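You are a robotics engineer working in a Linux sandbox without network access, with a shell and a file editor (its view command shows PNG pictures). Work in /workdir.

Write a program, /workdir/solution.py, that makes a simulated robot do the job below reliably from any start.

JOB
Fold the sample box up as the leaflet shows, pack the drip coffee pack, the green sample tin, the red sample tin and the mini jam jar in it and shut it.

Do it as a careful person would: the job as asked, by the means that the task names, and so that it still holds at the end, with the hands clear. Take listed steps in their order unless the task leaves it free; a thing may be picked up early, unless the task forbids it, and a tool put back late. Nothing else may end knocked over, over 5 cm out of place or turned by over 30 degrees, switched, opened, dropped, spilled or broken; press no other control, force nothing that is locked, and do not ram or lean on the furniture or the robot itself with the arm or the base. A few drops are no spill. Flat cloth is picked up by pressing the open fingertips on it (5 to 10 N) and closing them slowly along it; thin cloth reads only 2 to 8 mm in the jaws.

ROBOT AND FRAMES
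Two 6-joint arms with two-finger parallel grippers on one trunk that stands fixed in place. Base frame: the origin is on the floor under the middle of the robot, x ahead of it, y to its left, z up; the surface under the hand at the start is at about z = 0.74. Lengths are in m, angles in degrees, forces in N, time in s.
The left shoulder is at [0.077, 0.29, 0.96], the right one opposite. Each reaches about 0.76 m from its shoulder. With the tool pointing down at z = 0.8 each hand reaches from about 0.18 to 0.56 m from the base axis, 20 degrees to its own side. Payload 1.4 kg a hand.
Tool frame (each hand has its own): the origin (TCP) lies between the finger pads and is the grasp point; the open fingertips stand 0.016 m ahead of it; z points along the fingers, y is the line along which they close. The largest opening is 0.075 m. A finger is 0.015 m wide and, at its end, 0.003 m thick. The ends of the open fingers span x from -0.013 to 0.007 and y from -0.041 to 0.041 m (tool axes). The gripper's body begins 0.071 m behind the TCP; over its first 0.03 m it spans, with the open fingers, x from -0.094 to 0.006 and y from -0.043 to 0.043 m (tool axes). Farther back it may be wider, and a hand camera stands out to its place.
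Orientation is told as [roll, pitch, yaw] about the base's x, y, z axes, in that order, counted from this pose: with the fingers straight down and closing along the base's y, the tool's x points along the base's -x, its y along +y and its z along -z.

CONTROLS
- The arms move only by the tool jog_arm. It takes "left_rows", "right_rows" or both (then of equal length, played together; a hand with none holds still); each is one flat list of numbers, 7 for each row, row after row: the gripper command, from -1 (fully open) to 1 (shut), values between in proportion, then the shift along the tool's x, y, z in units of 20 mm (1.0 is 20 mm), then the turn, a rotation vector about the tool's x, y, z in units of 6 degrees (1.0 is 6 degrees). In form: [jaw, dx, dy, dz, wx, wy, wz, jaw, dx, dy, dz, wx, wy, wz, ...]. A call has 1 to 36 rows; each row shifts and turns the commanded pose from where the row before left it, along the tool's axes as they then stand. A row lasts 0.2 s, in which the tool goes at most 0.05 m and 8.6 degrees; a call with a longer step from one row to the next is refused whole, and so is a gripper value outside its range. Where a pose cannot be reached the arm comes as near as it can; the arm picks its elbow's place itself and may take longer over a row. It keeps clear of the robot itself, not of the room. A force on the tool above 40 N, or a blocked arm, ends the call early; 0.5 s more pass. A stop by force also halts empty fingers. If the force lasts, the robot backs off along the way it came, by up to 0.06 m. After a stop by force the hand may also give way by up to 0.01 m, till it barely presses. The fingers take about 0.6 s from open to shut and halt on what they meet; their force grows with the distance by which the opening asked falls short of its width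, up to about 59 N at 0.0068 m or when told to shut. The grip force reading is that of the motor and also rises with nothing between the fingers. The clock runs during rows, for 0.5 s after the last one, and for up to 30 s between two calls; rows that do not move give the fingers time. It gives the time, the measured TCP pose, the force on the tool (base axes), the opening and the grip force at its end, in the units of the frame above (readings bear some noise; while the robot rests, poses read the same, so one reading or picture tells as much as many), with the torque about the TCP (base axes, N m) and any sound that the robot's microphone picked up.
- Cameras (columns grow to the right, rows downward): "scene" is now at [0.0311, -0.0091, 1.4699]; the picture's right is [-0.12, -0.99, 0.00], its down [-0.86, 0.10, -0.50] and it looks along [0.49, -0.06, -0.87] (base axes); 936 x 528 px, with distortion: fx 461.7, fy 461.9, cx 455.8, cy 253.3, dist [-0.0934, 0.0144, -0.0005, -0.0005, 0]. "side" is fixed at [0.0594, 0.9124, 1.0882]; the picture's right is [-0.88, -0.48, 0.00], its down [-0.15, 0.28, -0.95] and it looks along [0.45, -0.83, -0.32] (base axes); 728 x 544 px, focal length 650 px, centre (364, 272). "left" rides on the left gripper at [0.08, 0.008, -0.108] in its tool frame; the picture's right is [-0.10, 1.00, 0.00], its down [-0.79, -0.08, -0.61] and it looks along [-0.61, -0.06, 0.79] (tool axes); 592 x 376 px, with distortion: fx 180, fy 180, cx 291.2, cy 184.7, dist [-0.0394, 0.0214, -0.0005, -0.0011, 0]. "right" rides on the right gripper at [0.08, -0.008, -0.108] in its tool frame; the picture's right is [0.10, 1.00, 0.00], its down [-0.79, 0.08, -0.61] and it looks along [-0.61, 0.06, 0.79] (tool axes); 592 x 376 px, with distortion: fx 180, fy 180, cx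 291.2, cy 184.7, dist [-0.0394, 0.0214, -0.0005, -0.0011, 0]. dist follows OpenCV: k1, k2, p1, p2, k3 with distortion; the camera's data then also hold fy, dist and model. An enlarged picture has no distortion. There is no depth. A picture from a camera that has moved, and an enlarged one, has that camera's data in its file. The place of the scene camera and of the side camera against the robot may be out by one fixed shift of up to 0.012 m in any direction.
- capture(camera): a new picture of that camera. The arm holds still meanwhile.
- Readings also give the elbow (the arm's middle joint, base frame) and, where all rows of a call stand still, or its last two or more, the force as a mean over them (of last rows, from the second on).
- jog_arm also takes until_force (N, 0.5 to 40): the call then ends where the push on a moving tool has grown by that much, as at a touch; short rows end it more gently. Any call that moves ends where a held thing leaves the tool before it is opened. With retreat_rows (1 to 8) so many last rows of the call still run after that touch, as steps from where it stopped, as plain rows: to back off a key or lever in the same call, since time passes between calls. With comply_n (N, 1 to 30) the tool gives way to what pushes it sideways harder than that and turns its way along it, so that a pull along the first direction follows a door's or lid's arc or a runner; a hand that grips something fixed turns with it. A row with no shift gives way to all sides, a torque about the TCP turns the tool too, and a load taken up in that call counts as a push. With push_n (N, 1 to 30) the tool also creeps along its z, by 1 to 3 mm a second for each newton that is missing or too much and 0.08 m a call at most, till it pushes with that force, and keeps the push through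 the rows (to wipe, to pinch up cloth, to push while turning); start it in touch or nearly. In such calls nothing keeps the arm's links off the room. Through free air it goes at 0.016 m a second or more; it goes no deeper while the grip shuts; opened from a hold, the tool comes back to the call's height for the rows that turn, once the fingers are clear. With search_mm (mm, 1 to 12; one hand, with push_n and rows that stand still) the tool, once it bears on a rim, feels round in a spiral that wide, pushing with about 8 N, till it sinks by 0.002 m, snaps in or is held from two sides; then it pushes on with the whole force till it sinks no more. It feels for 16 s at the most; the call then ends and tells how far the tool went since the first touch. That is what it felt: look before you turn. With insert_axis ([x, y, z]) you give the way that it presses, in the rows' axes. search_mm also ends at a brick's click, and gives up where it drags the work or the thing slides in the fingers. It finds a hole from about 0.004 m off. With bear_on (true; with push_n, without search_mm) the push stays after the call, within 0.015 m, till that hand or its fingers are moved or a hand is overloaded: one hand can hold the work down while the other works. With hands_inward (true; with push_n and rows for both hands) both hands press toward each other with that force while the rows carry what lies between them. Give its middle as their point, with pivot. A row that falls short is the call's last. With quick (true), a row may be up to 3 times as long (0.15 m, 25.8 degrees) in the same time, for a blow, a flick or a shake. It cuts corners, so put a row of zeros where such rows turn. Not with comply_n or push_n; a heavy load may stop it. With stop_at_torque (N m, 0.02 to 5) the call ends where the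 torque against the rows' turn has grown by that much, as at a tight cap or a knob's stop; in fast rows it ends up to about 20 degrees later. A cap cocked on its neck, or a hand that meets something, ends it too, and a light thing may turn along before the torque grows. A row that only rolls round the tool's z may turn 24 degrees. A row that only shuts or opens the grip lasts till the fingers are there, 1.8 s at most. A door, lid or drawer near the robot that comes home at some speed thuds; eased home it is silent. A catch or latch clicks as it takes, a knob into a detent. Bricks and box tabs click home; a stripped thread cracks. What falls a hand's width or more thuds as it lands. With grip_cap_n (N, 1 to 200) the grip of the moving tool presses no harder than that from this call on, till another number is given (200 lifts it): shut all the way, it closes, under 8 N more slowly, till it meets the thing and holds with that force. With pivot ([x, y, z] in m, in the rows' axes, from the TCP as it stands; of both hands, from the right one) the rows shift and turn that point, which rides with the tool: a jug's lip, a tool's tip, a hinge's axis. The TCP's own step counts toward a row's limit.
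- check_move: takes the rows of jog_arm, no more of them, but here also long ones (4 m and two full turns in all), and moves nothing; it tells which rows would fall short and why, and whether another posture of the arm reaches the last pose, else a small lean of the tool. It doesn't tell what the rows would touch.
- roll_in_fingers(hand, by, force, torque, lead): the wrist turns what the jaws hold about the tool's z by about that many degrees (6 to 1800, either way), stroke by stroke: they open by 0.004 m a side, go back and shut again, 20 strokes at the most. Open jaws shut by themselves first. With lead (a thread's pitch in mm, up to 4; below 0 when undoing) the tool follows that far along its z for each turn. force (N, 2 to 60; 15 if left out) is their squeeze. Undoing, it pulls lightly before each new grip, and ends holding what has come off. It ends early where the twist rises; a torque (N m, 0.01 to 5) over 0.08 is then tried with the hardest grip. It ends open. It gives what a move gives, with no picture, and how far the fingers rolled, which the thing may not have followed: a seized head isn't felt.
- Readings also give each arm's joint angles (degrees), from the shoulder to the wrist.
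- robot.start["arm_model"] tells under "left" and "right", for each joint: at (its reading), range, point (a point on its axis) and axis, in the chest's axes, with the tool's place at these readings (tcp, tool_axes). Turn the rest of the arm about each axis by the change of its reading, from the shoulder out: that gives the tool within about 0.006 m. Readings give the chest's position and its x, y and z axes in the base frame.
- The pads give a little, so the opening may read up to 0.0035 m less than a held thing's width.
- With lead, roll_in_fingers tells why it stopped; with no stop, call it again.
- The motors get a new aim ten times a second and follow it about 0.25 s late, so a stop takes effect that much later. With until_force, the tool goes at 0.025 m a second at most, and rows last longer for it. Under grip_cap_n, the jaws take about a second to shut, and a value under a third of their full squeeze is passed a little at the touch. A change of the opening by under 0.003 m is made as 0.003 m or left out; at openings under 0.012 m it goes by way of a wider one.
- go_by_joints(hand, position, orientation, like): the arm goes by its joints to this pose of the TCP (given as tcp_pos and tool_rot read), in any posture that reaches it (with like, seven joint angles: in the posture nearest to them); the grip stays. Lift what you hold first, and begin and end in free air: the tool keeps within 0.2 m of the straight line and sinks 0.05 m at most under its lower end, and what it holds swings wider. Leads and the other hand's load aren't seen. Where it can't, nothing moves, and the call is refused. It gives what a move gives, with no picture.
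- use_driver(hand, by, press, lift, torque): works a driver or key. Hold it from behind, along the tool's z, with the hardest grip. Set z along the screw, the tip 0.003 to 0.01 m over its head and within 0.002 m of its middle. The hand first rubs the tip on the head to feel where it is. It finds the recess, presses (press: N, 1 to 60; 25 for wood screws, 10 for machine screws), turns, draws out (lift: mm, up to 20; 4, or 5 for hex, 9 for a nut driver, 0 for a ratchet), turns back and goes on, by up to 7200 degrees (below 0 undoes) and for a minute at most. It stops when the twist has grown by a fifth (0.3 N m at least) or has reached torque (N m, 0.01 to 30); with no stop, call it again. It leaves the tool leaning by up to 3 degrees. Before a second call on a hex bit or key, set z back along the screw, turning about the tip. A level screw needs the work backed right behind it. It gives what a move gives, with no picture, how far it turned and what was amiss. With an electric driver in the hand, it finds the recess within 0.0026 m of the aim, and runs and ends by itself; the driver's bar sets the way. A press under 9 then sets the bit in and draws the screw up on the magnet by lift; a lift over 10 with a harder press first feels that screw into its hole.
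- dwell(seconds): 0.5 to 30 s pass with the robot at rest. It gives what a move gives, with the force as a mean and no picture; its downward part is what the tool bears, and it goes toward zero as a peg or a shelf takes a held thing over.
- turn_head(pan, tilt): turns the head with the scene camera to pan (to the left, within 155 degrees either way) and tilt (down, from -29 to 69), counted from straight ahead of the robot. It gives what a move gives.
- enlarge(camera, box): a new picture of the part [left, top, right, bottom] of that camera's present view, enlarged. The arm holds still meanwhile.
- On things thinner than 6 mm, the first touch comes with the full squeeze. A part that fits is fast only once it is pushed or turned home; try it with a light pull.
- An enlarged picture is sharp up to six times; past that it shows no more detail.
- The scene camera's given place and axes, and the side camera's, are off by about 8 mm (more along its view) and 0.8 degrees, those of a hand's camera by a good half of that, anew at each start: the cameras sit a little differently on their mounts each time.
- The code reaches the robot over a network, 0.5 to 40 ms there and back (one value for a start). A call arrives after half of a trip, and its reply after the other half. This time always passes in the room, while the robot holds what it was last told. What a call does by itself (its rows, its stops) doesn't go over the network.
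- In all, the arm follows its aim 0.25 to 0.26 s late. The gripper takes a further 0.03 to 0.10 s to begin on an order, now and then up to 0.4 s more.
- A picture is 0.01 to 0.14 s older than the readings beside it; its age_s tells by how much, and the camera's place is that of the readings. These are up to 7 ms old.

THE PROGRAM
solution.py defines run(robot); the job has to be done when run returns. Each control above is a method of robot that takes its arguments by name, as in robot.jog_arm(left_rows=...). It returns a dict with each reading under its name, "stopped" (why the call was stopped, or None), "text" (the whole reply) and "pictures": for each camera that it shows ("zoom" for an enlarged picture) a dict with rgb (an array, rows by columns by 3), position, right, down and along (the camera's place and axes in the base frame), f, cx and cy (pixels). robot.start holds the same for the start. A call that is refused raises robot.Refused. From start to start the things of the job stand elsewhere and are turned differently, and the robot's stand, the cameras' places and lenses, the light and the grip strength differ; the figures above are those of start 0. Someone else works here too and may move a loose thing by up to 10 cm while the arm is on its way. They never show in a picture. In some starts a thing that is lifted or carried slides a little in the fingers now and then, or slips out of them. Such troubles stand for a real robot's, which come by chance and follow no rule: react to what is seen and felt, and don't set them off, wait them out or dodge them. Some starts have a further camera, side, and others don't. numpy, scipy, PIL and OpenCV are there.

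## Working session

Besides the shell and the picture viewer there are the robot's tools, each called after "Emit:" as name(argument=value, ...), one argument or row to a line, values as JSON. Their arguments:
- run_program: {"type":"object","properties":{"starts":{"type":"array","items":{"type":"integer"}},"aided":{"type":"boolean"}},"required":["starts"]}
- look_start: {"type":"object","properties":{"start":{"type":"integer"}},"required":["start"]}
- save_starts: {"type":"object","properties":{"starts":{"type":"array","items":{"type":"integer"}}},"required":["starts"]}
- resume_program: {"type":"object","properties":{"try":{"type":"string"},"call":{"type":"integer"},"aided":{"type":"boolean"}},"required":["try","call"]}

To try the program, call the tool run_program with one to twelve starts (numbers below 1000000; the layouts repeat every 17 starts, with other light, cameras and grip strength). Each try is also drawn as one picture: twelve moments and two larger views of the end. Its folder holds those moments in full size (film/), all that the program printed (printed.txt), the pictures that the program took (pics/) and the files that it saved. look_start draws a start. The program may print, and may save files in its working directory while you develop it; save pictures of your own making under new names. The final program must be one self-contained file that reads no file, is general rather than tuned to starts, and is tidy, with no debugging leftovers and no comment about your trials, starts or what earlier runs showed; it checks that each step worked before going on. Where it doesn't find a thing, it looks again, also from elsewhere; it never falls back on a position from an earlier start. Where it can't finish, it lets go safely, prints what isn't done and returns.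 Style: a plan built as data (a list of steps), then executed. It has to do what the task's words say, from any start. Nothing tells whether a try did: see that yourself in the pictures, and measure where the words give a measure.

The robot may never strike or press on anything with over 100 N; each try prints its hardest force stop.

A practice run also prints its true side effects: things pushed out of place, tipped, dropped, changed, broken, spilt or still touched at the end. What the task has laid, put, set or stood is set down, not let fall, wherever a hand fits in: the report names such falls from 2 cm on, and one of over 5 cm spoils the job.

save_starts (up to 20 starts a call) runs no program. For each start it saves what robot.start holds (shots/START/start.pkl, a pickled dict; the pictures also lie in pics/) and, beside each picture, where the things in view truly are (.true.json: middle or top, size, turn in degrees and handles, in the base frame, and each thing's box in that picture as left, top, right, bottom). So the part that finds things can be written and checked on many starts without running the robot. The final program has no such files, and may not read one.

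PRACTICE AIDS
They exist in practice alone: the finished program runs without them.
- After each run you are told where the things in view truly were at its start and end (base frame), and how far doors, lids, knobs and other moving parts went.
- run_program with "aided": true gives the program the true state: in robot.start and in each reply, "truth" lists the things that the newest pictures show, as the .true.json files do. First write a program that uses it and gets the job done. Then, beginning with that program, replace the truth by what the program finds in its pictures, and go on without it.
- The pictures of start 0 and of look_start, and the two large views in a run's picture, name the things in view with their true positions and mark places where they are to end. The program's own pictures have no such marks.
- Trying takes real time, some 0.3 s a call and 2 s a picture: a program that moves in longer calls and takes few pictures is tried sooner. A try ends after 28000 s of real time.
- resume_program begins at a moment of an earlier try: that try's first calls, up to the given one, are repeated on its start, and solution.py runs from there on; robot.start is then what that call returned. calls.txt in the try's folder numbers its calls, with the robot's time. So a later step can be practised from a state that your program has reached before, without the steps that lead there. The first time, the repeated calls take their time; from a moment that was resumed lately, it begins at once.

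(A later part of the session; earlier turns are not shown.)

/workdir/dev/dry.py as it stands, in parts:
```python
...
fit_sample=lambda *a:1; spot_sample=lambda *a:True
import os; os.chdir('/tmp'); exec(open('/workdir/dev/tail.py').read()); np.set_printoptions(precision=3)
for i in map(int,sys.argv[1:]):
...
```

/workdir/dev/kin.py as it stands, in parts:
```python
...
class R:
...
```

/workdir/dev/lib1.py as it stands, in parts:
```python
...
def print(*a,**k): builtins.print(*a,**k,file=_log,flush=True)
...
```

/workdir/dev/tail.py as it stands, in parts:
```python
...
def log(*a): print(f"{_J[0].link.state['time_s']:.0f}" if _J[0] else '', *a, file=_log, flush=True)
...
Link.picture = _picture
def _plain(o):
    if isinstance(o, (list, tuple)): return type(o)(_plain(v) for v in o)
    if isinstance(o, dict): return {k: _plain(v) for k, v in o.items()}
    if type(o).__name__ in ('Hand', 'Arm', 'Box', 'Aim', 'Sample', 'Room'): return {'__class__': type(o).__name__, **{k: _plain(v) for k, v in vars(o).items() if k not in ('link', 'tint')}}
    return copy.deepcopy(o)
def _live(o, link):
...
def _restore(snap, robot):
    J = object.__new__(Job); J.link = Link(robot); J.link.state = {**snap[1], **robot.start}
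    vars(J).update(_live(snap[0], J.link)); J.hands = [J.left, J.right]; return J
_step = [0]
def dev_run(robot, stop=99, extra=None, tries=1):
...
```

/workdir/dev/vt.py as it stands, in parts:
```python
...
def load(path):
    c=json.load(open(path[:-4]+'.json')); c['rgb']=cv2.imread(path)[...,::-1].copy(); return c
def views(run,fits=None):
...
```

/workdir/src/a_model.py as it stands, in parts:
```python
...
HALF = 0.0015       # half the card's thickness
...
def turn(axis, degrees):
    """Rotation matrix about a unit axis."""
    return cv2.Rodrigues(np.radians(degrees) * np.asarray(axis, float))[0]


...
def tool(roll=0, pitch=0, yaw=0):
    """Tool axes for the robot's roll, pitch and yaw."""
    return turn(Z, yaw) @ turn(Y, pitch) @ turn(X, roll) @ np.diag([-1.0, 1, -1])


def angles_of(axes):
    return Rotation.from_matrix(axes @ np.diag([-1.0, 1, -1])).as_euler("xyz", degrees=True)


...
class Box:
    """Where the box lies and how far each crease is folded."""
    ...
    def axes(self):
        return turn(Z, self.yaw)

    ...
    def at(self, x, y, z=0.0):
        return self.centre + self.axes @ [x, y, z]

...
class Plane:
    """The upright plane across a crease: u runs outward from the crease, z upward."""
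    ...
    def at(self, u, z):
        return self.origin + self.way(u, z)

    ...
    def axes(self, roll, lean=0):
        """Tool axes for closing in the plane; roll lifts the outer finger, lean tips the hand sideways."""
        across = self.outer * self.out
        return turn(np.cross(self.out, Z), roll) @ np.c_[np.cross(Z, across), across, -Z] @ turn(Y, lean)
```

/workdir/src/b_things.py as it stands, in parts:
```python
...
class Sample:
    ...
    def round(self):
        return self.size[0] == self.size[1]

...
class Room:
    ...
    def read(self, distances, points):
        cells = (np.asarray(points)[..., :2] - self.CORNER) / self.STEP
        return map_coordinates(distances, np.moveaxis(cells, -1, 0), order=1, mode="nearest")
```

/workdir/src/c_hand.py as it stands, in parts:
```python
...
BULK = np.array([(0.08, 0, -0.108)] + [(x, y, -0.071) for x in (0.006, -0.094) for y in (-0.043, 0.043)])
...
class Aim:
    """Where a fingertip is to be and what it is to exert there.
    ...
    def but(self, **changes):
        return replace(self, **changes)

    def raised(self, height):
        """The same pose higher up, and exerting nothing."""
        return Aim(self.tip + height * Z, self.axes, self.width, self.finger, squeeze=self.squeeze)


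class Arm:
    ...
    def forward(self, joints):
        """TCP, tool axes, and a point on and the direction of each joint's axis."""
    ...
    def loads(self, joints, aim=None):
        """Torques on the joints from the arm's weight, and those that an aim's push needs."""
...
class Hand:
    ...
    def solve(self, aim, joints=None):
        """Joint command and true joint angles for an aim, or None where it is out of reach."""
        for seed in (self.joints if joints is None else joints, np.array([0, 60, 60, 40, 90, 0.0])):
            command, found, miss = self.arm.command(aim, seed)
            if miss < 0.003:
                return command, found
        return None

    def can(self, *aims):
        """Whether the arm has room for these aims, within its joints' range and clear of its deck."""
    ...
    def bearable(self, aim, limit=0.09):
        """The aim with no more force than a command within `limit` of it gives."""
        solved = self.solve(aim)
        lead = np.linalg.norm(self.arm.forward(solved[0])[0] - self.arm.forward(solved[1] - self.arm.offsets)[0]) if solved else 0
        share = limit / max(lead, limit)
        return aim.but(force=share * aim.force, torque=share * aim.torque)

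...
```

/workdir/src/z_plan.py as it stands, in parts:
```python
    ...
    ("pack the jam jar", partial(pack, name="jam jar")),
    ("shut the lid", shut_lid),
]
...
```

```bash
cd /workdir && cat dev/kin.py; cat dev/logs.sh; sed -n 1,60p src/b_things.py | head -70
```

```text
# kinematics sandbox: J with uncalibrated arms
import sys,glob,pickle
for f in sorted(glob.glob('/workdir/src/*.py')): exec(compile(open(f).read(),f,'exec'))
np.set_printoptions(precision=1,suppress=True,linewidth=200)
class R:
    def __init__(s,i): s.start=pickle.load(open(f'/workdir/shots/{i}/start.pkl','rb'))
J=Job(R(12))
def comp(hand,aim,box):
    C=[]
    for d in box.axes.T:
        a=aim.but(force=d,torque=NONE); s=hand.solve(a); s0=hand.solve(aim.raised(0))
        if s is None: return None
        t=lambda q:(lambda p,A,*_:p+A@[0,aim.finger*aim.width/2,TIP])(*hand.arm.forward(q))
        C.append((t(s[0])-t(s0[0]))@box.axes*1000)
    return np.array(C)
# logs of the newest batch
n=$(ls /workdir/runs | tail -1 | cut -d_ -f1); for d in /workdir/runs/${n}_*; do echo "#### $(basename $d)"; cat $d/log.txt | grep -v "${2:-zzzz}" | cut -c1-${1:-150}; done


# ------------------------------------------------------------ the samples and the table

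@dataclass
class Sample:
    """A thing to be packed: what it looks like, how to hold it and where it goes."""
    name: str
    size: tuple         # length, width, height; round if the first two are equal
    tint: object        # tells its pixels from red, green and blue against the table's
    grip: float         # N
    slot: tuple         # x and y in the box, the hand's yaw there and the leans that it may have
    neck: float = 1.0   # width of its top against that of its foot
    place: np.ndarray = None
    yaw: float = 0.0

    @property
    def round(self):
        return self.size[0] == self.size[1]

    @property
    def radius(self):
        return self.size[0] / 2 if self.round else np.hypot(*self.size[:2]) / 2

    def solid(self, yaw):
        """Corners about the middle of its foot."""
        ring = ray(np.arange(0, 360, 10)).T if self.round else np.array([(1, 1), (-1, 1), (-1, -1), (1, -1)])
        ring = np.c_[ring * self.size[:2] / 2, np.zeros(len(ring))] @ turn(Z, yaw).T
        return np.r_[ring, ring + 0.65 * self.size[2] * Z, self.neck * ring + self.size[2] * Z]

    def gap(self, points):
        """Level distance of points from its side."""
        local = ((points - self.place) @ turn(Z, self.yaw))[..., :2]
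        if self.round:
            return np.linalg.norm(local, axis=-1) - self.radius
        return (np.abs(local) - np.array(self.size[:2]) / 2).max(-1)


def samples():
    tin, upright = (0.052, 0.052, 0.029), (-10, -20, 0, -30)
    return [Sample("coffee pack", (0.076, 0.05, 0.028), lambda r, g, b: (b > 1.3 * r) & (b > 1.15 * g) & (r < 0.8),
                   8, (-0.033, 0.035, 0, upright)),
            Sample("green tin", tin, lambda r, g, b: (g > 1.25 * r) & (g > 1.25 * b), 15, (-0.035, -0.025, 90, upright)),
            Sample("red tin", tin, lambda r, g, b: (r > 2 * g) & (r > 1.7 * b) & (g < 1.5 * b), 15, (0.035, -0.025, 90, upright)),
            Sample("jam jar", (0.043, 0.043, 0.034), lambda r, g, b: (r > 1.85 * b) & (g > 1.2 * b) & (g > 0.5 * r),
                   15, (0.041, 0.035, 90, (-20, -30)), 0.9)]


def spot_sample(view, sample, room, step=0.003):
    """Find a sample by its colour anywhere on the table; tells whether it is there."""
    grid = table_grid((0.15, 0.75), (-0.55, 0.4), step, TABLE + sample.size[2])
    tinted = view.from_above(sample.tint(*np.moveaxis(view.colour, -1, 0)) * view.free.astype(np.float32), grid)

    def mean(image, size):
        return cv2.blur(image, (int(size / step) | 1,) * 2)

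    if sample.name == "jam jar":
        blue = view.from_above(view.colour[..., 2], grid)
        score = np.minimum(mean(blue, 0.024) / (mean(blue, 0.054) + 0.05) - 1, 12 * mean(tinted, 0.054))
    else:
```

```bash
cd /workdir && grep -n "meet" runs/119_start7/calls.txt | cut -c1-300 | tail -3; sed -n 748,756p runs/119_start7/calls.txt | cut -c1-260; grep -h "would meet" runs/119_*/log.txt runs/135_*/log.txt | awk '{print $NF}' | sort | uniq -c; ls runs/119_start7 runs/119_start7/film
```

```text
748 954.3 s jog_arm
749 955.8 s go_by_joints
750 957.1 s go_by_joints
751 961.4 s jog_arm
752 961.4 s capture
753 961.5 s capture
754 963.3 s jog_arm
755 964.7 s jog_arm
756 965.4 s jog_arm
      3 bend_wall_top
      1 crease_front_wall
      1 hold_down
      1 swing_lid
runs/119_start7:
calls.txt
film
film.png
log.txt
pics
printed.txt
solution.py
steps.pkl
views.pkl

runs/119_start7/film:
00_0s.png
01_280s.png
02_563s.png
03_706s.png
04_850s.png
05_925s.png
06_1049s.png
07_1112s.png
08_1162s.png
09_1222s.png
10_1232s.png
11_1247s.png
```

```bash
cd /workdir && cat > /tmp/t1.py <<'E'
exec(open('/workdir/dev/kin.py').read())
src=open('/workdir/dev/tail.py').read()
exec(src[src.index('def _plain'):src.index('_step = [0]')].replace('copy.deepcopy','(lambda o:o)'))
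np.set_printoptions(precision=3,suppress=True,linewidth=200)
for s_ in (7,1,4,5,12):
    steps=pickle.load(open(f'runs/119_start{s_}/steps.pkl','rb'))
    st=[s for s in steps if s['name']=='shut the lid']
    if not st: continue
    J=_restore(st[0]['job'],R(s_))
    b=J.box; h=J.right
    print(s_,b.centre,b.yaw,h.arm.offsets,h.arm.shift)
    for nm,ax in (('now',turn(X,45)@tool(0,-10,0)),('z15',turn(Z,15)@turn(X,45)@tool(0,-10,0)),('l0',turn(X,45)@tool(0,0,0)),('z15l20',turn(Z,15)@turn(X,45)@tool(0,-20,0)),('r90',turn(X,45)@tool(0,0,90))):
        a=Aim(b.at(-0.035,-0.025,HALF+0.029),b.axes@ax,0,force=-11*Z)
        for k,aa in (('hold',a),('ret',a.raised(0).but(tip=a.tip-0.05*a.axes[:,2])),('ret2',a.raised(0).but(tip=a.tip+b.axes@[0,-0.12,0.06]))):
            so=h.solve(aa)
            if so is None: print(nm,k,None); continue
            tcp,A,P,_=h.arm.forward(so[0])
            print('  ',nm,k,'cam',tcp+A@BULK[0],'wrist',P[3],P[4],'q',so[0].round(0),h.can(aa))
E
python3 /tmp/t1.py | head -40
```

```text
7 [0.382 0.061 0.741] -14.840025054853676 [-0.736 -0.152  0.723  1.183 -1.589  3.243] [ 0.006 -0.001  0.   ]
   now hold cam [ 0.195 -0.028  0.81 ] wrist [ 0.267 -0.118  0.94 ] [ 0.321 -0.071  0.896] q [ 41.  37. 134. -21.  81.  60.] True
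   now ret cam [ 0.206 -0.029  0.88 ] wrist [ 0.256 -0.142  0.995] [ 0.319 -0.091  0.973] q [ 39.  21. 140. -27.  75.  60.] True
   now ret2 cam [ 0.195 -0.116  0.904] wrist [ 0.241 -0.215  1.024] [ 0.313 -0.182  0.995] q [ 25.   5. 150. -18.  66.  49.] True
   z15 hold cam [ 0.218 -0.05   0.814] wrist [ 0.304 -0.112  0.943] [ 0.359 -0.07   0.896] q [ 37.  39. 126. -13.  70.  45.] True
   z15 ret cam [ 0.233 -0.061  0.878] wrist [ 0.302 -0.139  1.001] [ 0.367 -0.096  0.969] q [ 34.  26. 130. -15.  62.  44.] True
   z15 ret2 cam [ 0.212 -0.145  0.902] wrist [ 0.283 -0.211  1.031] [ 0.352 -0.183  0.99 ] q [ 22.  12. 140.  -5.  55.  32.] True
   l0 hold cam [ 0.217 -0.035  0.822] wrist [ 0.302 -0.116  0.94 ] [ 0.357 -0.074  0.892] q [ 37.  39. 127. -13.  71.  55.] True
   l0 ret cam [ 0.231 -0.048  0.89 ] wrist [ 0.3   -0.142  0.998] [ 0.364 -0.099  0.966] q [ 33.  25. 131. -15.  63.  54.] True
   l0 ret2 cam [ 0.211 -0.132  0.913] wrist [ 0.281 -0.214  1.027] [ 0.35  -0.187  0.986] q [ 21.  12. 141.  -6.  56.  42.] True
   z15l20 hold cam [ 0.194 -0.045  0.8  ] wrist [ 0.267 -0.12   0.938] [ 0.323 -0.072  0.897] q [ 41.  37. 134. -24.  79.  50.] True
   z15l20 ret cam [ 0.208 -0.046  0.865] wrist [ 0.257 -0.145  0.991] [ 0.321 -0.095  0.971] q [ 38.  22. 140. -30.  73.  50.] True
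   z15l20 ret2 cam [ 0.196 -0.131  0.89 ] wrist [ 0.242 -0.217  1.022] [ 0.314 -0.183  0.996] q [ 25.   6. 151. -20.  63.  40.] True
   r90 hold cam [ 0.276 -0.126  0.786] wrist [ 0.271 -0.082  0.967] [ 0.32  -0.031  0.922] q [ 46.  34. 127. -10.  73. -25.] True
   r90 ret cam [ 0.304 -0.119  0.843] wrist [ 0.266 -0.109  1.027] [ 0.324 -0.055  1.   ] q [ 43.  19. 131. -13.  69. -28.] True
   r90 ret2 cam [ 0.284 -0.203  0.868] wrist [ 0.244 -0.182  1.055] [ 0.309 -0.141  1.022] q [ 33.   2. 143.  -5.  62. -37.] True
1 [0.374 0.059 0.741] -4.508456297198419 [-1.141 -0.89   1.042  0.377 -0.982  1.045] [ 0.001 -0.008  0.001]
   now hold cam [ 0.208 -0.041  0.813] wrist [ 0.293 -0.114  0.938] [ 0.347 -0.071  0.891] q [ 39.  39. 128. -15.  73.  52.] True
   now ret cam [ 0.222 -0.05   0.88 ] wrist [ 0.288 -0.14   0.996] [ 0.353 -0.095  0.965] q [ 35.  25. 133. -19.  65.  51.] True
   now ret2 cam [ 0.226 -0.138  0.905] wrist [ 0.294 -0.213  1.027] [ 0.363 -0.188  0.987] q [ 20.  14. 139.  -6.  56.  37.] True
   z15 hold cam [ 0.235 -0.061  0.815] wrist [ 0.333 -0.101  0.942] [ 0.386 -0.063  0.889] q [ 36.  43. 118.  -4.  64.  36.] True
   z15 ret cam [ 0.253 -0.077  0.879] wrist [ 0.339 -0.129  1.002] [ 0.4   -0.091  0.96 ] q [ 32.  31. 120.  -2.  54.  33.] True
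   z15 ret2 cam [ 0.248 -0.163  0.904] wrist [ 0.34  -0.203  1.033] [ 0.401 -0.182  0.979] q [ 19.  21. 126.  11.  49.  19.] True
   l0 hold cam [ 0.233 -0.046  0.824] wrist [ 0.331 -0.105  0.939] [ 0.384 -0.067  0.886] q [ 36.  43. 119.  -4.  65.  46.] True
   l0 ret cam [ 0.249 -0.064  0.89 ] wrist [ 0.337 -0.132  1.   ] [ 0.398 -0.095  0.957] q [ 31.  31. 121.  -3.  55.  43.] True
   l0 ret2 cam [ 0.245 -0.151  0.915] wrist [ 0.339 -0.207  1.03 ] [ 0.4   -0.186  0.976] q [ 19.  21. 127.  10.  50.  29.] True
   z15l20 hold cam [ 0.209 -0.058  0.803] wrist [ 0.293 -0.116  0.936] [ 0.349 -0.072  0.891] q [ 38.  40. 129. -18.  70.  42.] True
   z15l20 ret cam [ 0.225 -0.067  0.864] wrist [ 0.29  -0.143  0.992] [ 0.355 -0.098  0.964] q [ 34.  25. 133. -21.  62.  41.] True
   z15l20 ret2 cam [ 0.229 -0.153  0.891] wrist [ 0.295 -0.214  1.025] [ 0.365 -0.189  0.987] q [ 20.  14. 139.  -8.  53.  27.] True
   r90 hold cam [ 0.297 -0.128  0.782] wrist [ 0.291 -0.079  0.966] [ 0.339 -0.033  0.915] q [ 44.  36. 123.  -3.  66. -34.] True
   r90 ret cam [ 0.329 -0.123  0.839] wrist [ 0.293 -0.106  1.028] [ 0.351 -0.057  0.991] q [ 40.  23. 125.  -4.  60. -38.] True
   r90 ret2 cam [ 0.325 -0.21   0.864] wrist [ 0.291 -0.18   1.058] [ 0.353 -0.147  1.012] q [ 28.  10. 133.   8.  53. -51.] True
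12 [0.384 0.061 0.741] -15.229250690152055 [ 0.549 -0.632  0.468  1.1   -0.054 -2.93 ] [ 0.01  -0.007 -0.001]
   now hold cam [ 0.199 -0.017  0.817] wrist [ 0.268 -0.119  0.938] [ 0.322 -0.072  0.893] q [ 41.  37. 134. -21.  80.  67.] True
   now ret cam [ 0.209 -0.019  0.89 ] wrist [ 0.257 -0.142  0.993] [ 0.32  -0.092  0.97 ] q [ 39.  21. 140. -27.  75.  68.] True
   now ret2 cam [ 0.195 -0.105  0.914] wrist [ 0.239 -0.215  1.022] [ 0.311 -0.181  0.993] q [ 25.   6. 151. -19.  66.  57.] True
   z15 hold cam [ 0.218 -0.039  0.822] wrist [ 0.305 -0.114  0.94 ] [ 0.36  -0.073  0.893] q [ 37.  40. 126. -13.  70.  52.] True
   z15 ret cam [ 0.232 -0.052  0.888] wrist [ 0.303 -0.14   0.999] [ 0.367 -0.098  0.966] q [ 33.  26. 130. -15.  61.  51.] True
   z15 ret2 cam [ 0.209 -0.134  0.913] wrist [ 0.281 -0.211  1.028] [ 0.35  -0.184  0.988] q [ 22.  12. 141.  -6.  55.  40.] True
   l0 hold cam [ 0.221 -0.025  0.829] wrist [ 0.303 -0.117  0.938] [ 0.358 -0.076  0.889] q [ 37.  40. 127. -13.  71.  63.] True
```

```bash
cd /workdir && cut -c1-170 runs/119_start2/log.txt | sed -n 1,200p | grep -v "^[0-9]*   [a-z]* [a-z]* [01]\.[0-9][0-9] " | head -120
```

```text
0 == 0 find the flat box (call 0, real 0) [0.479 0.123 y-27 t0 ]
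4 == 1 calibrate the left arm (call 4, real 4) [0.479 0.123 y-27 t0 ]
24   fit [-0.8 -0.5] 0 err [ 2.  -9.4] -0.9  (0.1s)
24 == 2 calibrate the right arm (call 24, real 29) [0.479 0.123 y-27 t0 ]
46 cal right 7 [-1.  -0.4  0.1 -0.7 -0.3 -1.4] [-3.6 -0.4  2.1] [-0.8 -1.7  5.2] [ 0.2  0.  -0. ] [0.3 0.9 0.5 1.  0.9 0.8 0.5]
50   fit [-0.8 -0.6] 0 err [ 2.  -9.5] -0.9  (0.0s)
50 == 3 find the samples (call 48, real 60) [0.479 0.123 y-27 t0 ]
50 == 4 clear the work place (call 49, real 62) [0.479 0.123 y-27 t0 ]
116 == 5 lay the blank out (call 98, real 112) [0.479 0.123 y-27 t0 ]
119   fit [ 3.1 -2.8] -0 err [  5.8 -11.8] -1.0  (0.1s)
128   fit [19.7 -5.5] -3 err [ 5.3 -8.2] -0.8  (0.1s)
129    !! stopped in row 6 (left hand): force 40 N shift_box
137   fit [ 9.8 -2.9] -0 err [ 4.9 -9.5] -0.3  (0.1s)
137 == 6 fold the right wall up (call 118, real 136) [0.415 0.154 y-31 t0 ]
140   fit [-3.2  6.4] 0 err [ 1.7 -3.2] -0.2 R=-2/0 (0.3s)
153   fit [ 3.  -7.5] -1 err [ 10.8 -13.7] -0.7 R=2/0 (0.2s)
166   fit [-8.8  5.7] -1 err [  9.9 -11.9] -0.3 R=0/0 (0.3s)
171    !! stopped in row 4 (left hand): force 40 N stroke
178    !! stopped in row 10 (left hand): the arm was blocked (hand on something outside) stroke
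183   fit [-3.6 -0.3] -0 err [  9.3 -14.3] -0.7 R=14/16 (0.3s)
192    !! stopped in row 9 (left hand): the arm was blocked (hand on something outside) stroke
197   fit [-12.3   7.8] -2 err [  8.  -14.5] -0.3 R=26/29 (0.3s)
206    !! stopped in row 10 (left hand): the arm was blocked (hand on something outside) stroke
211   fit [-21.7  19.1] -3 err [  7.3 -11.4] -1.1 R=35/34 (0.3s)
220    !! stopped in row 10 (left hand): the arm was blocked (hand on something outside) stroke
225   fit [-23.4  21.3] -3 err [  6.9 -11.1] -0.3 R=46/45 (0.3s)
228   fit [-1.7  2.2] 0 err [ 5.2 -8.9] -0.2 R=46/45 (0.3s)
230   fit [-1.8  1. ] 0 err [ 3.4 -7.9] -0.0  (0.1s)
240   fit [10.6  4.7] 4 err [ 5.2 -9.4] -0.4  (0.1s)
242   fit [ 3.5 -3.4] -0 err [  8.7 -12.8] -0.5 R=45/45 (0.3s)
251    !! stopped in row 9 (left hand): the arm was blocked (hand on something outside) stroke
256   fit [-23.3  19.7] -3 err [  8.4 -15.1] -0.7 R=55/56 (0.7s)
258   fit [-0.   1.4] 0 err [  8.3 -13.7] -0.6 R=56/56 (0.3s)
266    !! stopped in row 8 (left hand): the arm was blocked (hand on something outside) stroke
271   fit [-24.   26.7] -4 err [  7.3 -12. ] -0.7 R=59/60 (0.7s)
275   fit [-1.3  2.8] 0 err [ 6.  -9.1] -0.6 R=60/60 (0.3s)
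277   fit [-2.3  1.4] 0 err [ 3.7 -7.8] -0.5  (0.1s)
279    !! stopped in row 6 (left hand): force 40 N shift_box
288   fit [11.1  5.4] 4 err [  4.9 -10.2] -0.9  (0.1s)
290   fit [ 3.8 -4.3] -0 err [  8.6 -14.5] -1.1 R=58/59 (0.2s)
299    !! stopped in row 8 (left hand): the arm was blocked (hand on something outside) stroke
304   fit [-23.9  24.6] -3 err [  8.7 -12.9] -0.6 R=60/61 (0.6s)
307   fit [-1.1  1.4] 0 err [  7.6 -11.5] -0.4 R=60/61 (0.3s)
308   fit [-0.4  0.8] 0 err [  7.2 -10.7] -0.4  (0.1s)
320   fit [0.4 0.7] 0 err [  8.4 -14.3] -0.6  (0.1s)
322   fit [0.5 2. ] 0 err [  8.9 -12.3] -0.5 R=60/61 (0.2s)
341   fit [-4.8  1.6] -1 err [  8.1 -12.6] -1.1 R=75/76 (0.3s)
341 == 7 set the box straight (call 292, real 384) [0.398 0.167 y-39 t0 R=76]
342   fit [-0.1 -0.6] 0 err [  7.9 -13.3] -1.0  (0.1s)
353   fit [5.8 1. ] -0 err [ 18.  -12.9] -0.4  (0.1s)
353 == 8 fold the left wall up (call 302, real 399) [0.396 0.159 y-1 t0 R=76]
357   fit FAILED [0.396 0.159 y-1 t0 R=76]
359   fit [-13.1   1.7] 0 err [  4.9 -11.2] -0.3 L=-0/0 (0.3s)
372   fit [1.5 0.9] 0 err [  4.5 -10.3] -0.3 L=24/23 (0.3s)
385   fit [ 0.3 -0.7] -0 err [  4.8 -11. ] -0.4 L=36/37 (0.3s)
396    !! stopped in row 7 (left hand): the held thing left the tool stroke
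407   fit [3.1 5.5] 3 err [  1.9 -10.5] -0.5 L=69/68 (0.2s)
425   fit [ 0.2 -0.3] -0 err [  3.1 -10.8] -0.5 L=80/80 (0.3s)
425 == 9 fold the back ears in (call 350, real 476) [0.403 0.164 y2 t0 L=80 R=75]
427   fit [-0.7  3.9] 0 err [ 2.5 -6.9] -0.5  (0.1s)
434   fit [ 6.6 -1.3] -0 err [ 9.1 -8.3] -0.5 RBe=-2/0 (0.1s)
457   fit [ 0.1 -0.7] -0 err [ 9.1 -9. ] -0.5 RBe=95/95 (0.4s)
459   fit [-6.1  3. ] -0 err [ 3.1 -6. ] -0.6 LBe=-1/-1 (0.1s)
480   fit [ 0.  -2.8] -0 err [ 3.1 -8.8] -0.6 LBe=93/92 (0.3s)
483 == 10 fold the front ears in (call 391, real 557) [0.403 0.164 y2 t0 L=80 R=76 LBe=92 RBe=95]
486   fit [0.5 0.9] 0 err [ 3.5 -7.9] -0.6  (0.1s)
493   fit [-0.1  0.9] 0 err [ 3.4 -7. ] -0.5 RFe=-2/0 (0.1s)
510   fit [ 1.  -0.4] -0 err [ 4.4 -7.5] -0.6 RFe=77/75 (0.3s)
513   fit [-1.2  0.2] 0 err [ 3.2 -7.3] -0.6 LFe=-1/-1 (0.1s)
528   fit [-0.8  0.7] 0 err [ 2.5 -6.6] -0.6 LFe=75/75 (0.3s)
532 == 11 crease the wall top (call 431, real 620) [0.403 0.164 y2 t0 L=80 R=76 LFe=75 RFe=75 LBe=92 RBe=95]
535   fit [ 2.9 -2.6] -0 err [ 5.3 -9.2] -0.8 T=0/-0 (0.3s)
547   fit [1.  0.6] 0 err [ 6.3 -9.6] -0.6 T=8/6 (0.3s)
560   fit [ 0.2 -2. ] -0 err [ 6.5 -9.5] -0.7 T=13/11 (0.3s)
572   fit [-0.6  0.6] -0 err [  6.9 -10. ] -0.9 T=19/15 (0.3s)
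572 == 12 close the front wall (call 463, real 663) [0.402 0.164 y2 t0 L=80 R=76 LFe=75 RFe=74 LBe=92 RBe=94 T=15 I=3]
575   fit [-3.1 -0.4] 0 err [  3.8 -10.4] -0.9  (0.1s)
581   fit [-0.8 -1. ] -0 err [ 2.  -6.4] -0.9 F=0/0 T=17/15 (0.7s)
586    !! stopped in row 5 (right hand): force 40 N crease_front_wall
601   fit [-7.  14.7] -1 err [ 0.9 -6.6] -0.1 F=23/22 T=20/16 (0.7s)
620   fit [-3.2 19.5] -1 err [ 1.7 -6.2] 0.0 F=22/22 T=22/16 (0.8s)
637   fit [-2.1 18.3] -1 err [ 2.6 -5.9] -0.5 F=22/22 T=21/16 (0.7s)
657   fit [-3.  18.2] -0 err [ 2.7 -6.7] -0.8 F=22/22 T=22/16 (0.7s)
668    !! row 1 (row 1: the arm would meet the other arm crease_front_wall
675 FAILED Trouble('the front wall does not come up') [('close_front_wall', 1625), ('crease_front_wall', 1569)] [0.382 0.259 y-1 t0 L=78 R=76 LFe=74 RFe=74 LBe=92 RBe=94 
685   fit [-1.9 22.4] 1 err [ 2.8 -9.2] -0.8 RFe=73/64 (0.1s)
688   fit [8.1 1.1] -0 err [10.9 -8.1] -0.9 RFe=73/64 (0.1s)
700   fit [4.1 4.6] 0 err [ 14.3 -10.3] -0.9 RFe=72/62 (0.1s)
704   fit [-10.2   3.2] -0 err [ 4.2 -7.1] -0.9 RFe=69/62 (0.1s)
709   fit [-3.1  1.7] 0 err [ 1.1 -5.3] -0.8 F=15/15 T=17/16 RFe=68/62 (0.7s)
726   fit [ 1.2 -2. ] -0 err [ 2.3 -7.4] -0.9 F=32/31 T=21/16 RFe=68/74 (0.7s)
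748    !! stopped in row 2 (right hand): the arm was blocked (hand on something outside) roll_inner_wall
750    !! stopped in row 7 (right hand): the arm was blocked (hand on something outside) roll_inner_wall
753    !! stopped in row 7 (right hand): the arm was blocked (hand on something outside) roll_inner_wall
755    !! stopped in row 7 (right hand): the arm was blocked (hand on something outside) roll_inner_wall
770    !! stopped in row 3 (right hand): the held thing left the tool latch_front_wall
781    !! heard: click, click latch_front_wall
786 == 13 set the box for packing (call 629, real 943) [0.396 0.161 y0 t0 L=89 R=89 LFe=90 RFe=90 LBe=91 RBe=94 F=90 T=81 I=98]
789   fit [-10.5   7.1] 0 err [-6.2 -1.3] -0.8  (0.1s)
801   fit [-13.7   7. ] 0 err [ 5.3 -5. ] -0.6  (0.1s)
814   fit FAILED [0.366 0.198 y-72 t0 L=89 R=89 LFe=90 RFe=90 LBe=92 RBe=94 F=90 T=81 I=98]
815   fit FAILED [0.366 0.198 y-72 t0 L=89 R=89 LFe=90 RFe=90 LBe=92 RBe=94 F=90 T=81 I=98]
818   fit [-13.5 129.2] -57 err [ 5.5 -8.8] -0.3  (0.4s)
818 FAILED Trouble('the left hand cannot reach [0.398, 0.105, 0.825]') [('move_box', 1189), ('steer_box', 1154), ('watch', 1004), ('travel', 850), ('swing_to', 819)] [0.3
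821    !! row 7 (row 7: joint 4 at its end (1 is at the shoulder) clear_hands
822    !! row 1 (row 1: joint 4 at its end (1 is at the shoulder) clear_hands
825 FAILED Trouble('the left hand cannot reach [0.398, 0.105, 0.825]') [('move_box', 1189), ('steer_box', 1154), ('watch', 1004), ('travel', 850), ('swing_to', 819)] [0.3
```

```bash
cd /workdir && ls runs/119_start2/film; awk '$2>786 && $2<816' runs/119_start2/calls.txt; cat > /tmp/v.py <<'E'
import pickle,sys,cv2,numpy as np
run,step=sys.argv[1],sys.argv[2]
f=open(f'/workdir/runs/{run}/views.pkl','rb'); L=[]
while True:
    try: r=pickle.load(f)
    except EOFError: break
    if 'pic' in r and step in str(r['step']): L.append(r)
sel=L[int(sys.argv[3]):int(sys.argv[4])] if len(sys.argv)>3 else L
print(len(L),[(r['camera'],round(r['job'][1]['time_s'])) for r in sel])
ims=[cv2.resize(cv2.imdecode(r['pic']['rgb'],1)[...,::-1],(640,380)) for r in sel]
while len(ims)%2: ims.append(ims[0]*0)
cv2.imwrite('/tmp/v.png',np.vstack([np.hstack(ims[i:i+2]) for i in range(0,len(ims),2)]))
E
cp /tmp/v.py dev/views.py; python3 dev/views.py 119_start2 "for packing" 0 6
```

```text
00_0s.png
01_128s.png
02_228s.png
03_320s.png
04_425s.png
05_485s.png
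06_547s.png
07_581s.png
08_688s.png
09_789s.png
10_814s.png
11_825s.png
629 786.3 s go_by_joints
630 787.7 s go_by_joints
631 788.6 s jog_arm
632 788.6 s capture
633 788.6 s capture
634 789.9 s jog_arm
635 794.0 s jog_arm
636 796.3 s jog_arm
637 797.3 s jog_arm
638 798.2 s jog_arm
639 800.1 s jog_arm
640 801.0 s jog_arm
641 801.0 s capture
642 801.1 s capture
643 802.3 s jog_arm
644 806.6 s jog_arm
645 807.8 s jog_arm
646 808.7 s jog_arm
647 809.6 s jog_arm
648 810.5 s jog_arm
649 812.6 s jog_arm
650 813.8 s jog_arm
651 813.8 s capture
652 813.8 s capture
653 815.3 s jog_arm
654 815.3 s capture
655 815.3 s capture
9 [('scene', 789), ('left', 789), ('scene', 801), ('left', 801), ('scene', 814), ('left', 814)]
```

View /tmp/v.png

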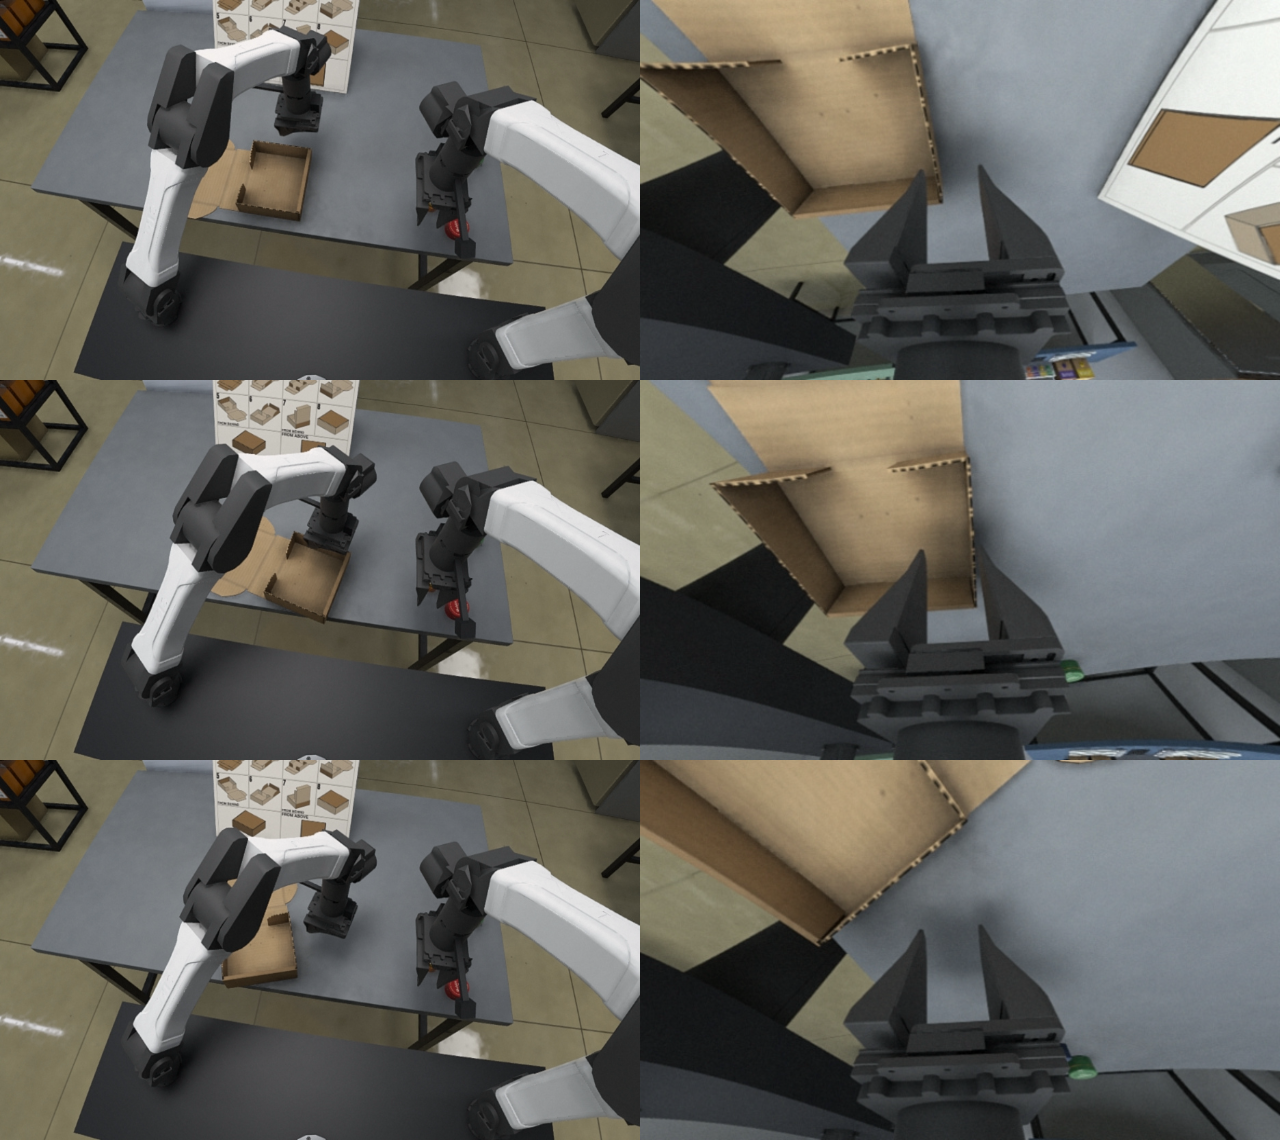

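```bash
cd /workdir && sed -n '/^class Plane/,$p' src/a_model.py; python3 - <<'E'
exec(open('/workdir/dev/kin.py').read())
print(J.left.arm.range.T, J.right.arm.range.T)
for yaw in (-39,-31,-20,0,20,43):
    b=Box((0.41,0.15),yaw)
    for nm,lean in (('right wall',0),('left wall',-15)):
        p=Plane(b,nm); out=[]
        for roll in (0,20,40):
            a=Aim(p.at(-0.02,HALF),p.axes(roll,lean),0.05,-p.outer,force=-22*Z)
            s=J.left.solve(J.left.bearable(a)); out.append(None if s is None else s[0].round(0))
        print(yaw,nm,angles_of(p.axes(0,0)).round(0),*out)
E
```

```text
class Plane:
    """The upright plane across a crease: u runs outward from the crease, z upward."""

    def __init__(self, box, name, along=0.0):
        panel = PANELS[name]
        self.origin = box.at(*(panel.hinge + along * np.abs(panel.axis)))
        self.out = box.axes @ panel.outward
        self.outer = int(panel.outward.sum())     # the finger on the outer side

    def way(self, u, z):
        return u * self.out + z * Z

    def at(self, u, z):
        return self.origin + self.way(u, z)

    def of(self, point):
        return np.array([self.out, Z]) @ (point - self.origin)

    def axes(self, roll, lean=0):
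        """Tool axes for closing in the plane; roll lifts the outer finger, lean tips the hand sideways."""
        across = self.outer * self.out
        return turn(np.cross(self.out, Z), roll) @ np.c_[np.cross(Z, across), across, -Z] @ turn(Y, lean)
[[-148.  -88.    2.  -88.    2. -118.]
 [ 173.  118.  175.   88.  178.  118.]] [[-148.  -88.    2.  -88.    2. -118.]
 [ 173.  118.  175.   88.  178.  118.]]
-39 right wall [   0.    0. -129.] [ 32.  61.  79.  47.  84. -97.] [ 30.  44. 110.  20.  83. -97.] [ 29.  38. 132. -14.  82. -96.]
-39 left wall [   0.    0. -129.] [  18.   31.  129.   34.   78. -111.] [  21.   46.  105.   50.   81. -108.] [  24.   65.   76.   67.   83. -105.]
-31 right wall [   0.    0. -121.] [ 30.  63.  76.  48.  84. -91.] [ 30.  46. 108.  21.  85. -89.] [ 30.  39. 131. -14.  87. -89.]
-31 left wall [   0.    0. -121.] [  20.   30.  131.   32.   77. -101.] [  22.   45.  106.   49.   78. -100.] [ 23.  65.  76.  66.  79. -99.]
-20 right wall [   0.    0. -110.] [ 28.  65.  72.  49.  84. -82.] [ 29.  47. 106.  22.  88. -80.] [ 31.  40. 128. -12.  93. -80.]
-20 left wall [   0.    0. -110.] [ 23.  29. 133.  28.  75. -86.] [ 23.  44. 107.  46.  75. -89.] [ 22.  64.  77.  64.  74. -91.]
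0 right wall [  0.   0. -90.] [ 24.  66.  69.  49.  86. -66.] [ 27.  50. 101.  24.  92. -62.] [ 31.  43. 123.  -6. 103. -62.]
0 left wall [  0.   0. -90.] [ 29.  29. 134.  22.  76. -59.] [ 24.  43. 110.  40.  71. -67.] [ 21.  62.  81.  58.  67. -75.]
20 right wall [  0.   0. -70.] [ 20.  65.  71.  47.  88. -50.] [ 25.  52.  98.  27.  96. -45.] [ 31.  47. 115.   5. 110. -43.]
20 left wall [  0.   0. -70.] [ 34.  32. 130.  18.  79. -34.] [ 26.  41. 112.  33.  70. -44.] [ 19.  57.  89.  49.  62. -56.]
43 right wall [  0.   0. -47.] [ 15.  61.  78.  43.  90. -32.] [ 22.  53.  94.  31. 101. -24.] [ 30.  52. 104.  19. 114. -18.]
43 left wall [  0.   0. -47.] [ 37.  37. 122.  18.  84.  -9.] [ 27.  41. 115.  25.  72. -17.] [ 18.  51. 101.  33.  60. -29.]
```

```bash
cd /workdir && python3 - <<'E'
import glob,re
for f in sorted(glob.glob('runs/*/log.txt'))[-70:]:
    t=open(f).read()
    for key in ('fold the right wall up','fold the left wall up','crease the wall top','fold the flap up','fold the right wing up','fold the left wing up'):
        m=re.search(r'== \d+ '+key+r'.*?\[(\S+) (\S+) y(-?\d+).*?\n(.*?)(?:\n\d+ == |\Z)',t,re.S)
        if m and 'fit' in m[4] and f>'runs/11': print(f[5:-8],key[5:],m[1],m[2],m[3],'fits',m[4].count(' fit '),'blocked',m[4].count('blocked'),'force',m[4].count('force 4'),'left',m[4].count('left the'))
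E
python3 - <<'E'
exec(open('/workdir/dev/kin.py').read())
for nm,lean,c,yaws in (('right wall',0,(0.41,0.15),(-39,-31,-20,0,20,43)),('left wall',-15,(0.41,0.15),(0,)),('wall top',-11,(0.41,0.15),(0,)),('right wing',0,(0.385,0.06),(-15,)),('left wing',-15,(0.385,0.06),(-15,)),('flap',-10,(0.385,0.06),(-15,))):
  for yaw in yaws:
    b=Box(c,yaw)
    p=Plane(b,nm); out=[]
    for roll in (20,31,40):
        a=J.left.bearable(Aim(p.at(-0.02,HALF),p.axes(roll,lean),0.05,-p.outer,force=-22*Z))
        s=J.left.solve(a); w,pu=J.left.arm.loads(s[1],a)
        out+=[round(-a.force[2]),pu[1:5].round(1)]
    print(nm,yaw,*out)
E
```

```text
110_start3 the right wing up 0.389 0.063 -15 fits 6 blocked 0 force 0 left 0
110_start3 the left wing up 0.393 0.062 -15 fits 7 blocked 0 force 0 left 0
111_start3 the left wing up 0.388 0.060 -14 fits 18 blocked 0 force 0 left 0
119_start1 the right wall up 0.408 0.161 10 fits 4 blocked 0 force 0 left 0
119_start1 the left wall up 0.405 0.137 6 fits 4 blocked 0 force 0 left 0
119_start1 e the wall top 0.401 0.138 5 fits 4 blocked 0 force 0 left 0
119_start1 the flap up 0.376 0.076 -4 fits 7 blocked 0 force 0 left 0
119_start1 the right wing up 0.372 0.072 -4 fits 5 blocked 0 force 0 left 0
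119_start1 the left wing up 0.375 0.071 -4 fits 3 blocked 0 force 0 left 1
119_start12 the right wall up 0.412 0.155 4 fits 4 blocked 0 force 0 left 0
119_start12 the left wall up 0.411 0.152 -1 fits 4 blocked 0 force 0 left 0
119_start12 e the wall top 0.407 0.154 -2 fits 4 blocked 0 force 0 left 0
119_start12 the flap up 0.388 0.064 -15 fits 3 blocked 0 force 0 left 1
119_start12 the right wing up 0.382 0.040 -15 fits 12 blocked 1 force 0 left 0
119_start12 the left wing up 0.386 0.062 -15 fits 4 blocked 0 force 0 left 1
119_start2 the right wall up 0.415 0.154 -31 fits 24 blocked 7 force 2 left 0
119_start2 the left wall up 0.396 0.159 -1 fits 6 blocked 0 force 0 left 1
119_start2 e the wall top 0.403 0.164 2 fits 4 blocked 0 force 0 left 0
119_start4 the right wall up 0.420 0.163 -4 fits 5 blocked 0 force 0 left 0
119_start4 the left wall up 0.408 0.150 -3 fits 4 blocked 0 force 0 left 0
119_start4 e the wall top 0.406 0.152 -3 fits 4 blocked 0 force 0 left 0
119_start5 the right wall up 0.424 0.147 -20 fits 5 blocked 0 force 0 left 0
119_start5 the left wall up 0.415 0.143 -2 fits 4 blocked 0 force 0 left 2
119_start5 e the wall top 0.418 0.144 -2 fits 4 blocked 0 force 0 left 0
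119_start7 the right wall up 0.415 0.144 -6 fits 5 blocked 0 force 0 left 0
119_start7 the left wall up 0.407 0.146 -2 fits 4 blocked 0 force 0 left 1
119_start7 e the wall top 0.405 0.146 -1 fits 4 blocked 0 force 0 left 0
119_start7 the flap up 0.385 0.057 -15 fits 3 blocked 0 force 0 left 1
119_start7 the right wing up 0.380 0.036 -15 fits 12 blocked 1 force 0 left 0
119_start7 the left wing up 0.384 0.054 -15 fits 3 blocked 0 force 0 left 1
127_start1 e the wall top 0.402 0.138 5 fits 4 blocked 0 force 0 left 0
130_start1 e the wall top 0.402 0.138 6 fits 11 blocked 0 force 0 left 0
135_start3 the right wall up 0.409 0.157 40 fits 4 blocked 0 force 1 left 0
135_start3 the left wall up 0.409 0.146 0 fits 4 blocked 0 force 0 left 1
135_start3 e the wall top 0.408 0.147 0 fits 5 blocked 0 force 0 left 0
135_start4 the right wall up 0.419 0.161 -5 fits 5 blocked 0 force 1 left 0
135_start4 the left wall up 0.408 0.150 -3 fits 4 blocked 0 force 0 left 1
135_start4 e the wall top 0.407 0.152 -3 fits 5 blocked 0 force 0 left 0
135_start5 the right wall up 0.428 0.147 -22 fits 5 blocked 0 force 0 left 0
135_start5 the left wall up 0.414 0.144 -2 fits 4 blocked 0 force 0 left 0
135_start5 e the wall top 0.413 0.146 -3 fits 4 blocked 0 force 0 left 0
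right wall -39 16 [ 6.9  4.2  1.2 -0.6] 13 [ 5.6  3.6  1.5 -0.4] 12 [ 4.9  3.1  1.7 -0.2]
right wall -31 17 [ 7.1  4.2  1.1 -0.7] 13 [ 5.7  3.6  1.5 -0.5] 12 [ 5.   3.2  1.7 -0.4]
right wall -20 17 [ 7.4  4.3  1.  -0.8] 14 [ 6.   3.7  1.4 -0.7] 12 [ 5.2  3.3  1.7 -0.6]
right wall 0 19 [ 8.2  4.6  0.7 -1.1] 16 [ 6.7  4.   1.2 -1.1] 14 [ 5.9  3.6  1.5 -1. ]
right wall 20 22 [ 9.   4.8  0.3 -1.2] 19 [ 7.7  4.3  0.8 -1.5] 17 [ 7.   3.9  1.1 -1.6]
right wall 43 22 [ 8.5  4.3 -0.3 -1.2] 22 [ 8.4  4.3 -0.  -1.8] 22 [ 8.3  4.1  0.1 -2.3]
left wall 0 22 [ 6.6  3.  -1.1  0.4] 22 [ 6.6  2.3 -2.1  0.7] 22 [ 6.6  1.7 -2.9  0.7]
wall top 0 20 [8.5 4.8 0.8 0.7] 18 [7.4 4.3 1.1 1.2] 17 [6.9 4.  1.2 1.4]
right wing -15 17 [ 7.1  4.2  1.1 -0.7] 14 [ 5.7  3.6  1.5 -0.5] 12 [ 5.   3.2  1.7 -0.4]
left wing -15 22 [ 6.6  2.7 -1.5 -0. ] 22 [ 6.6  2.  -2.5 -0.1] 22 [ 6.6  1.5 -3.3 -0.2]
flap -15 22 [ 8.1  4.5  0.3 -0.9] 22 [ 8.   4.3  0.3 -1.6] 22 [ 7.9  4.   0.2 -2.2]
```

```bash
cd /workdir && python3 - <<'E'
import glob,re
for f in sorted(glob.glob('runs/*/log.txt')):
    step=''
    for l in open(f):
        if '==' in l: step=l.split('(')[0].split('==')[1].strip()
        m=re.search(r'fit \[ *(-?[\d.]+) +(-?[\d.]+) *\] (-?\d+)',l)
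        if m and (max(abs(float(m[1])),abs(float(m[2])))>45 or abs(int(m[3]))>12): print(f[5:-8],step,l.strip()[:110])
        m=re.search(r'moved \[ *(-?[\d.]+) +(-?[\d.]+) *\]',l)
        if m and max(abs(float(m[1])),abs(float(m[2])))>35 and 'pack' not in step: print(f[5:-8],step,l.strip()[:130])
E
ls runs | wc -l; cat runs/119_start2/printed.txt | head; ls /workdir/runs/119_start2/pics | wc -l
```

```text
095_start3 5 lay the blank out 108   fit [  9.9 -23.1] 36 err [0.5 1.4] 0.4  (0.4s)
095_start3 5 lay the blank out 120   fit [ 10.8 -21.3] 35 err [0.1 1.3] -0.3  (0.4s)
095_start3 5 lay the blank out 130   fit [ 12.1 -20.8] 34 err [0.2 1.5] -0.2  (0.2s)
095_start3 5 lay the blank out 140   fit [ 10.9 -19.4] 33 err [0.1 1.3] 0.0  (0.2s)
095_start3 5 lay the blank out 150   fit [ 3.5 16.6] 32 err [-0.5  0.3] -0.4  (0.3s)
095_start3 5 lay the blank out 160   fit [ 12.6 -16.1] 32 err [-0.5  1.4] -0.4  (0.3s)
096_start9 12 close the front wall 666   fit [-16.2  51.8] 4 err [-3.3 -0.3] -0.2 F=19/13 T=54/45 I=0/21 RFe=63/72 (1.4s)
098_start3 12 close the front wall 572   fit [-12.4  56.9] -1 err [-5.9 -0. ] 0.1 F=1/11 T=26/49 I=15/1 (0.6s)
099_start3 12 close the front wall 523   fit [ 5.6 78.4] -4 err [-1.2 18.2] -0.5 F=38/52 L=71/78 (0.6s)
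103_start3 12 close the front wall 539   fit [ 3.5 57.4] -10 err [-2.  2.] 0.3 F=51/10 T=37/52 I=16/1 (0.5s)
114_start3 22 shut the lid 1054   fit [-10.6 -89. ] 5 err [-4.5 -2. ] -0.2 B=84/91 Lid=75/72 Fl=90/53 (1.5s)
114_start3 22 shut the lid 1102   fit [  2.5 -78.2] 1 err [-5.7  3.6] 0.1 B=63/59 Lid=49/53 Fl=76/53 (2.5s)
114_start3 22 shut the lid 1150   fit [  21.9 -125.5] 14 err [-3.9  9.7] -0.8 B=57/52 Lid=52/52 Fl=87/59 (1.3s)
114_start3 22 shut the lid 1205   fit [ 18.3 -72.3] -0 err [-5.1  3.6] 0.1 F=82/90 B=66/63 Lid=52/55 Fl=66/61 (1.7s)
119_start12 18 pack the coffee pack 716   fit [-87.6  28.5] -40 err [-3.1  0.2] 0.5  (0.3s)
119_start2 13 set the box for packing 818   fit [-13.5 129.2] -57 err [ 5.5 -8.8] -0.3  (0.4s)
119_start4 12 close the front wall 498   fit [ 6.5 62.6] -3 err [-3.8 -0.8] 0.4 T=35/17 (0.5s)
133_start1 13 close the front wall 576   fit [  91.6 -103. ] -6 err [ -0.6 -14.5] -0.3  (0.5s)
133_start1 13 close the front wall 580   fit [ 42.  -70.9] -6 err [ -0.6 -18.4] 0.4  (0.3s)
138_start4 12 close the front wall 547   fit [ -3.1 -59.6] 3 err [-1.4 -5.3] 1.2 F=90/52 T=80/53 I=100/58 RFe=90/82 LFe=90/82 (0.5s)
158
316
```

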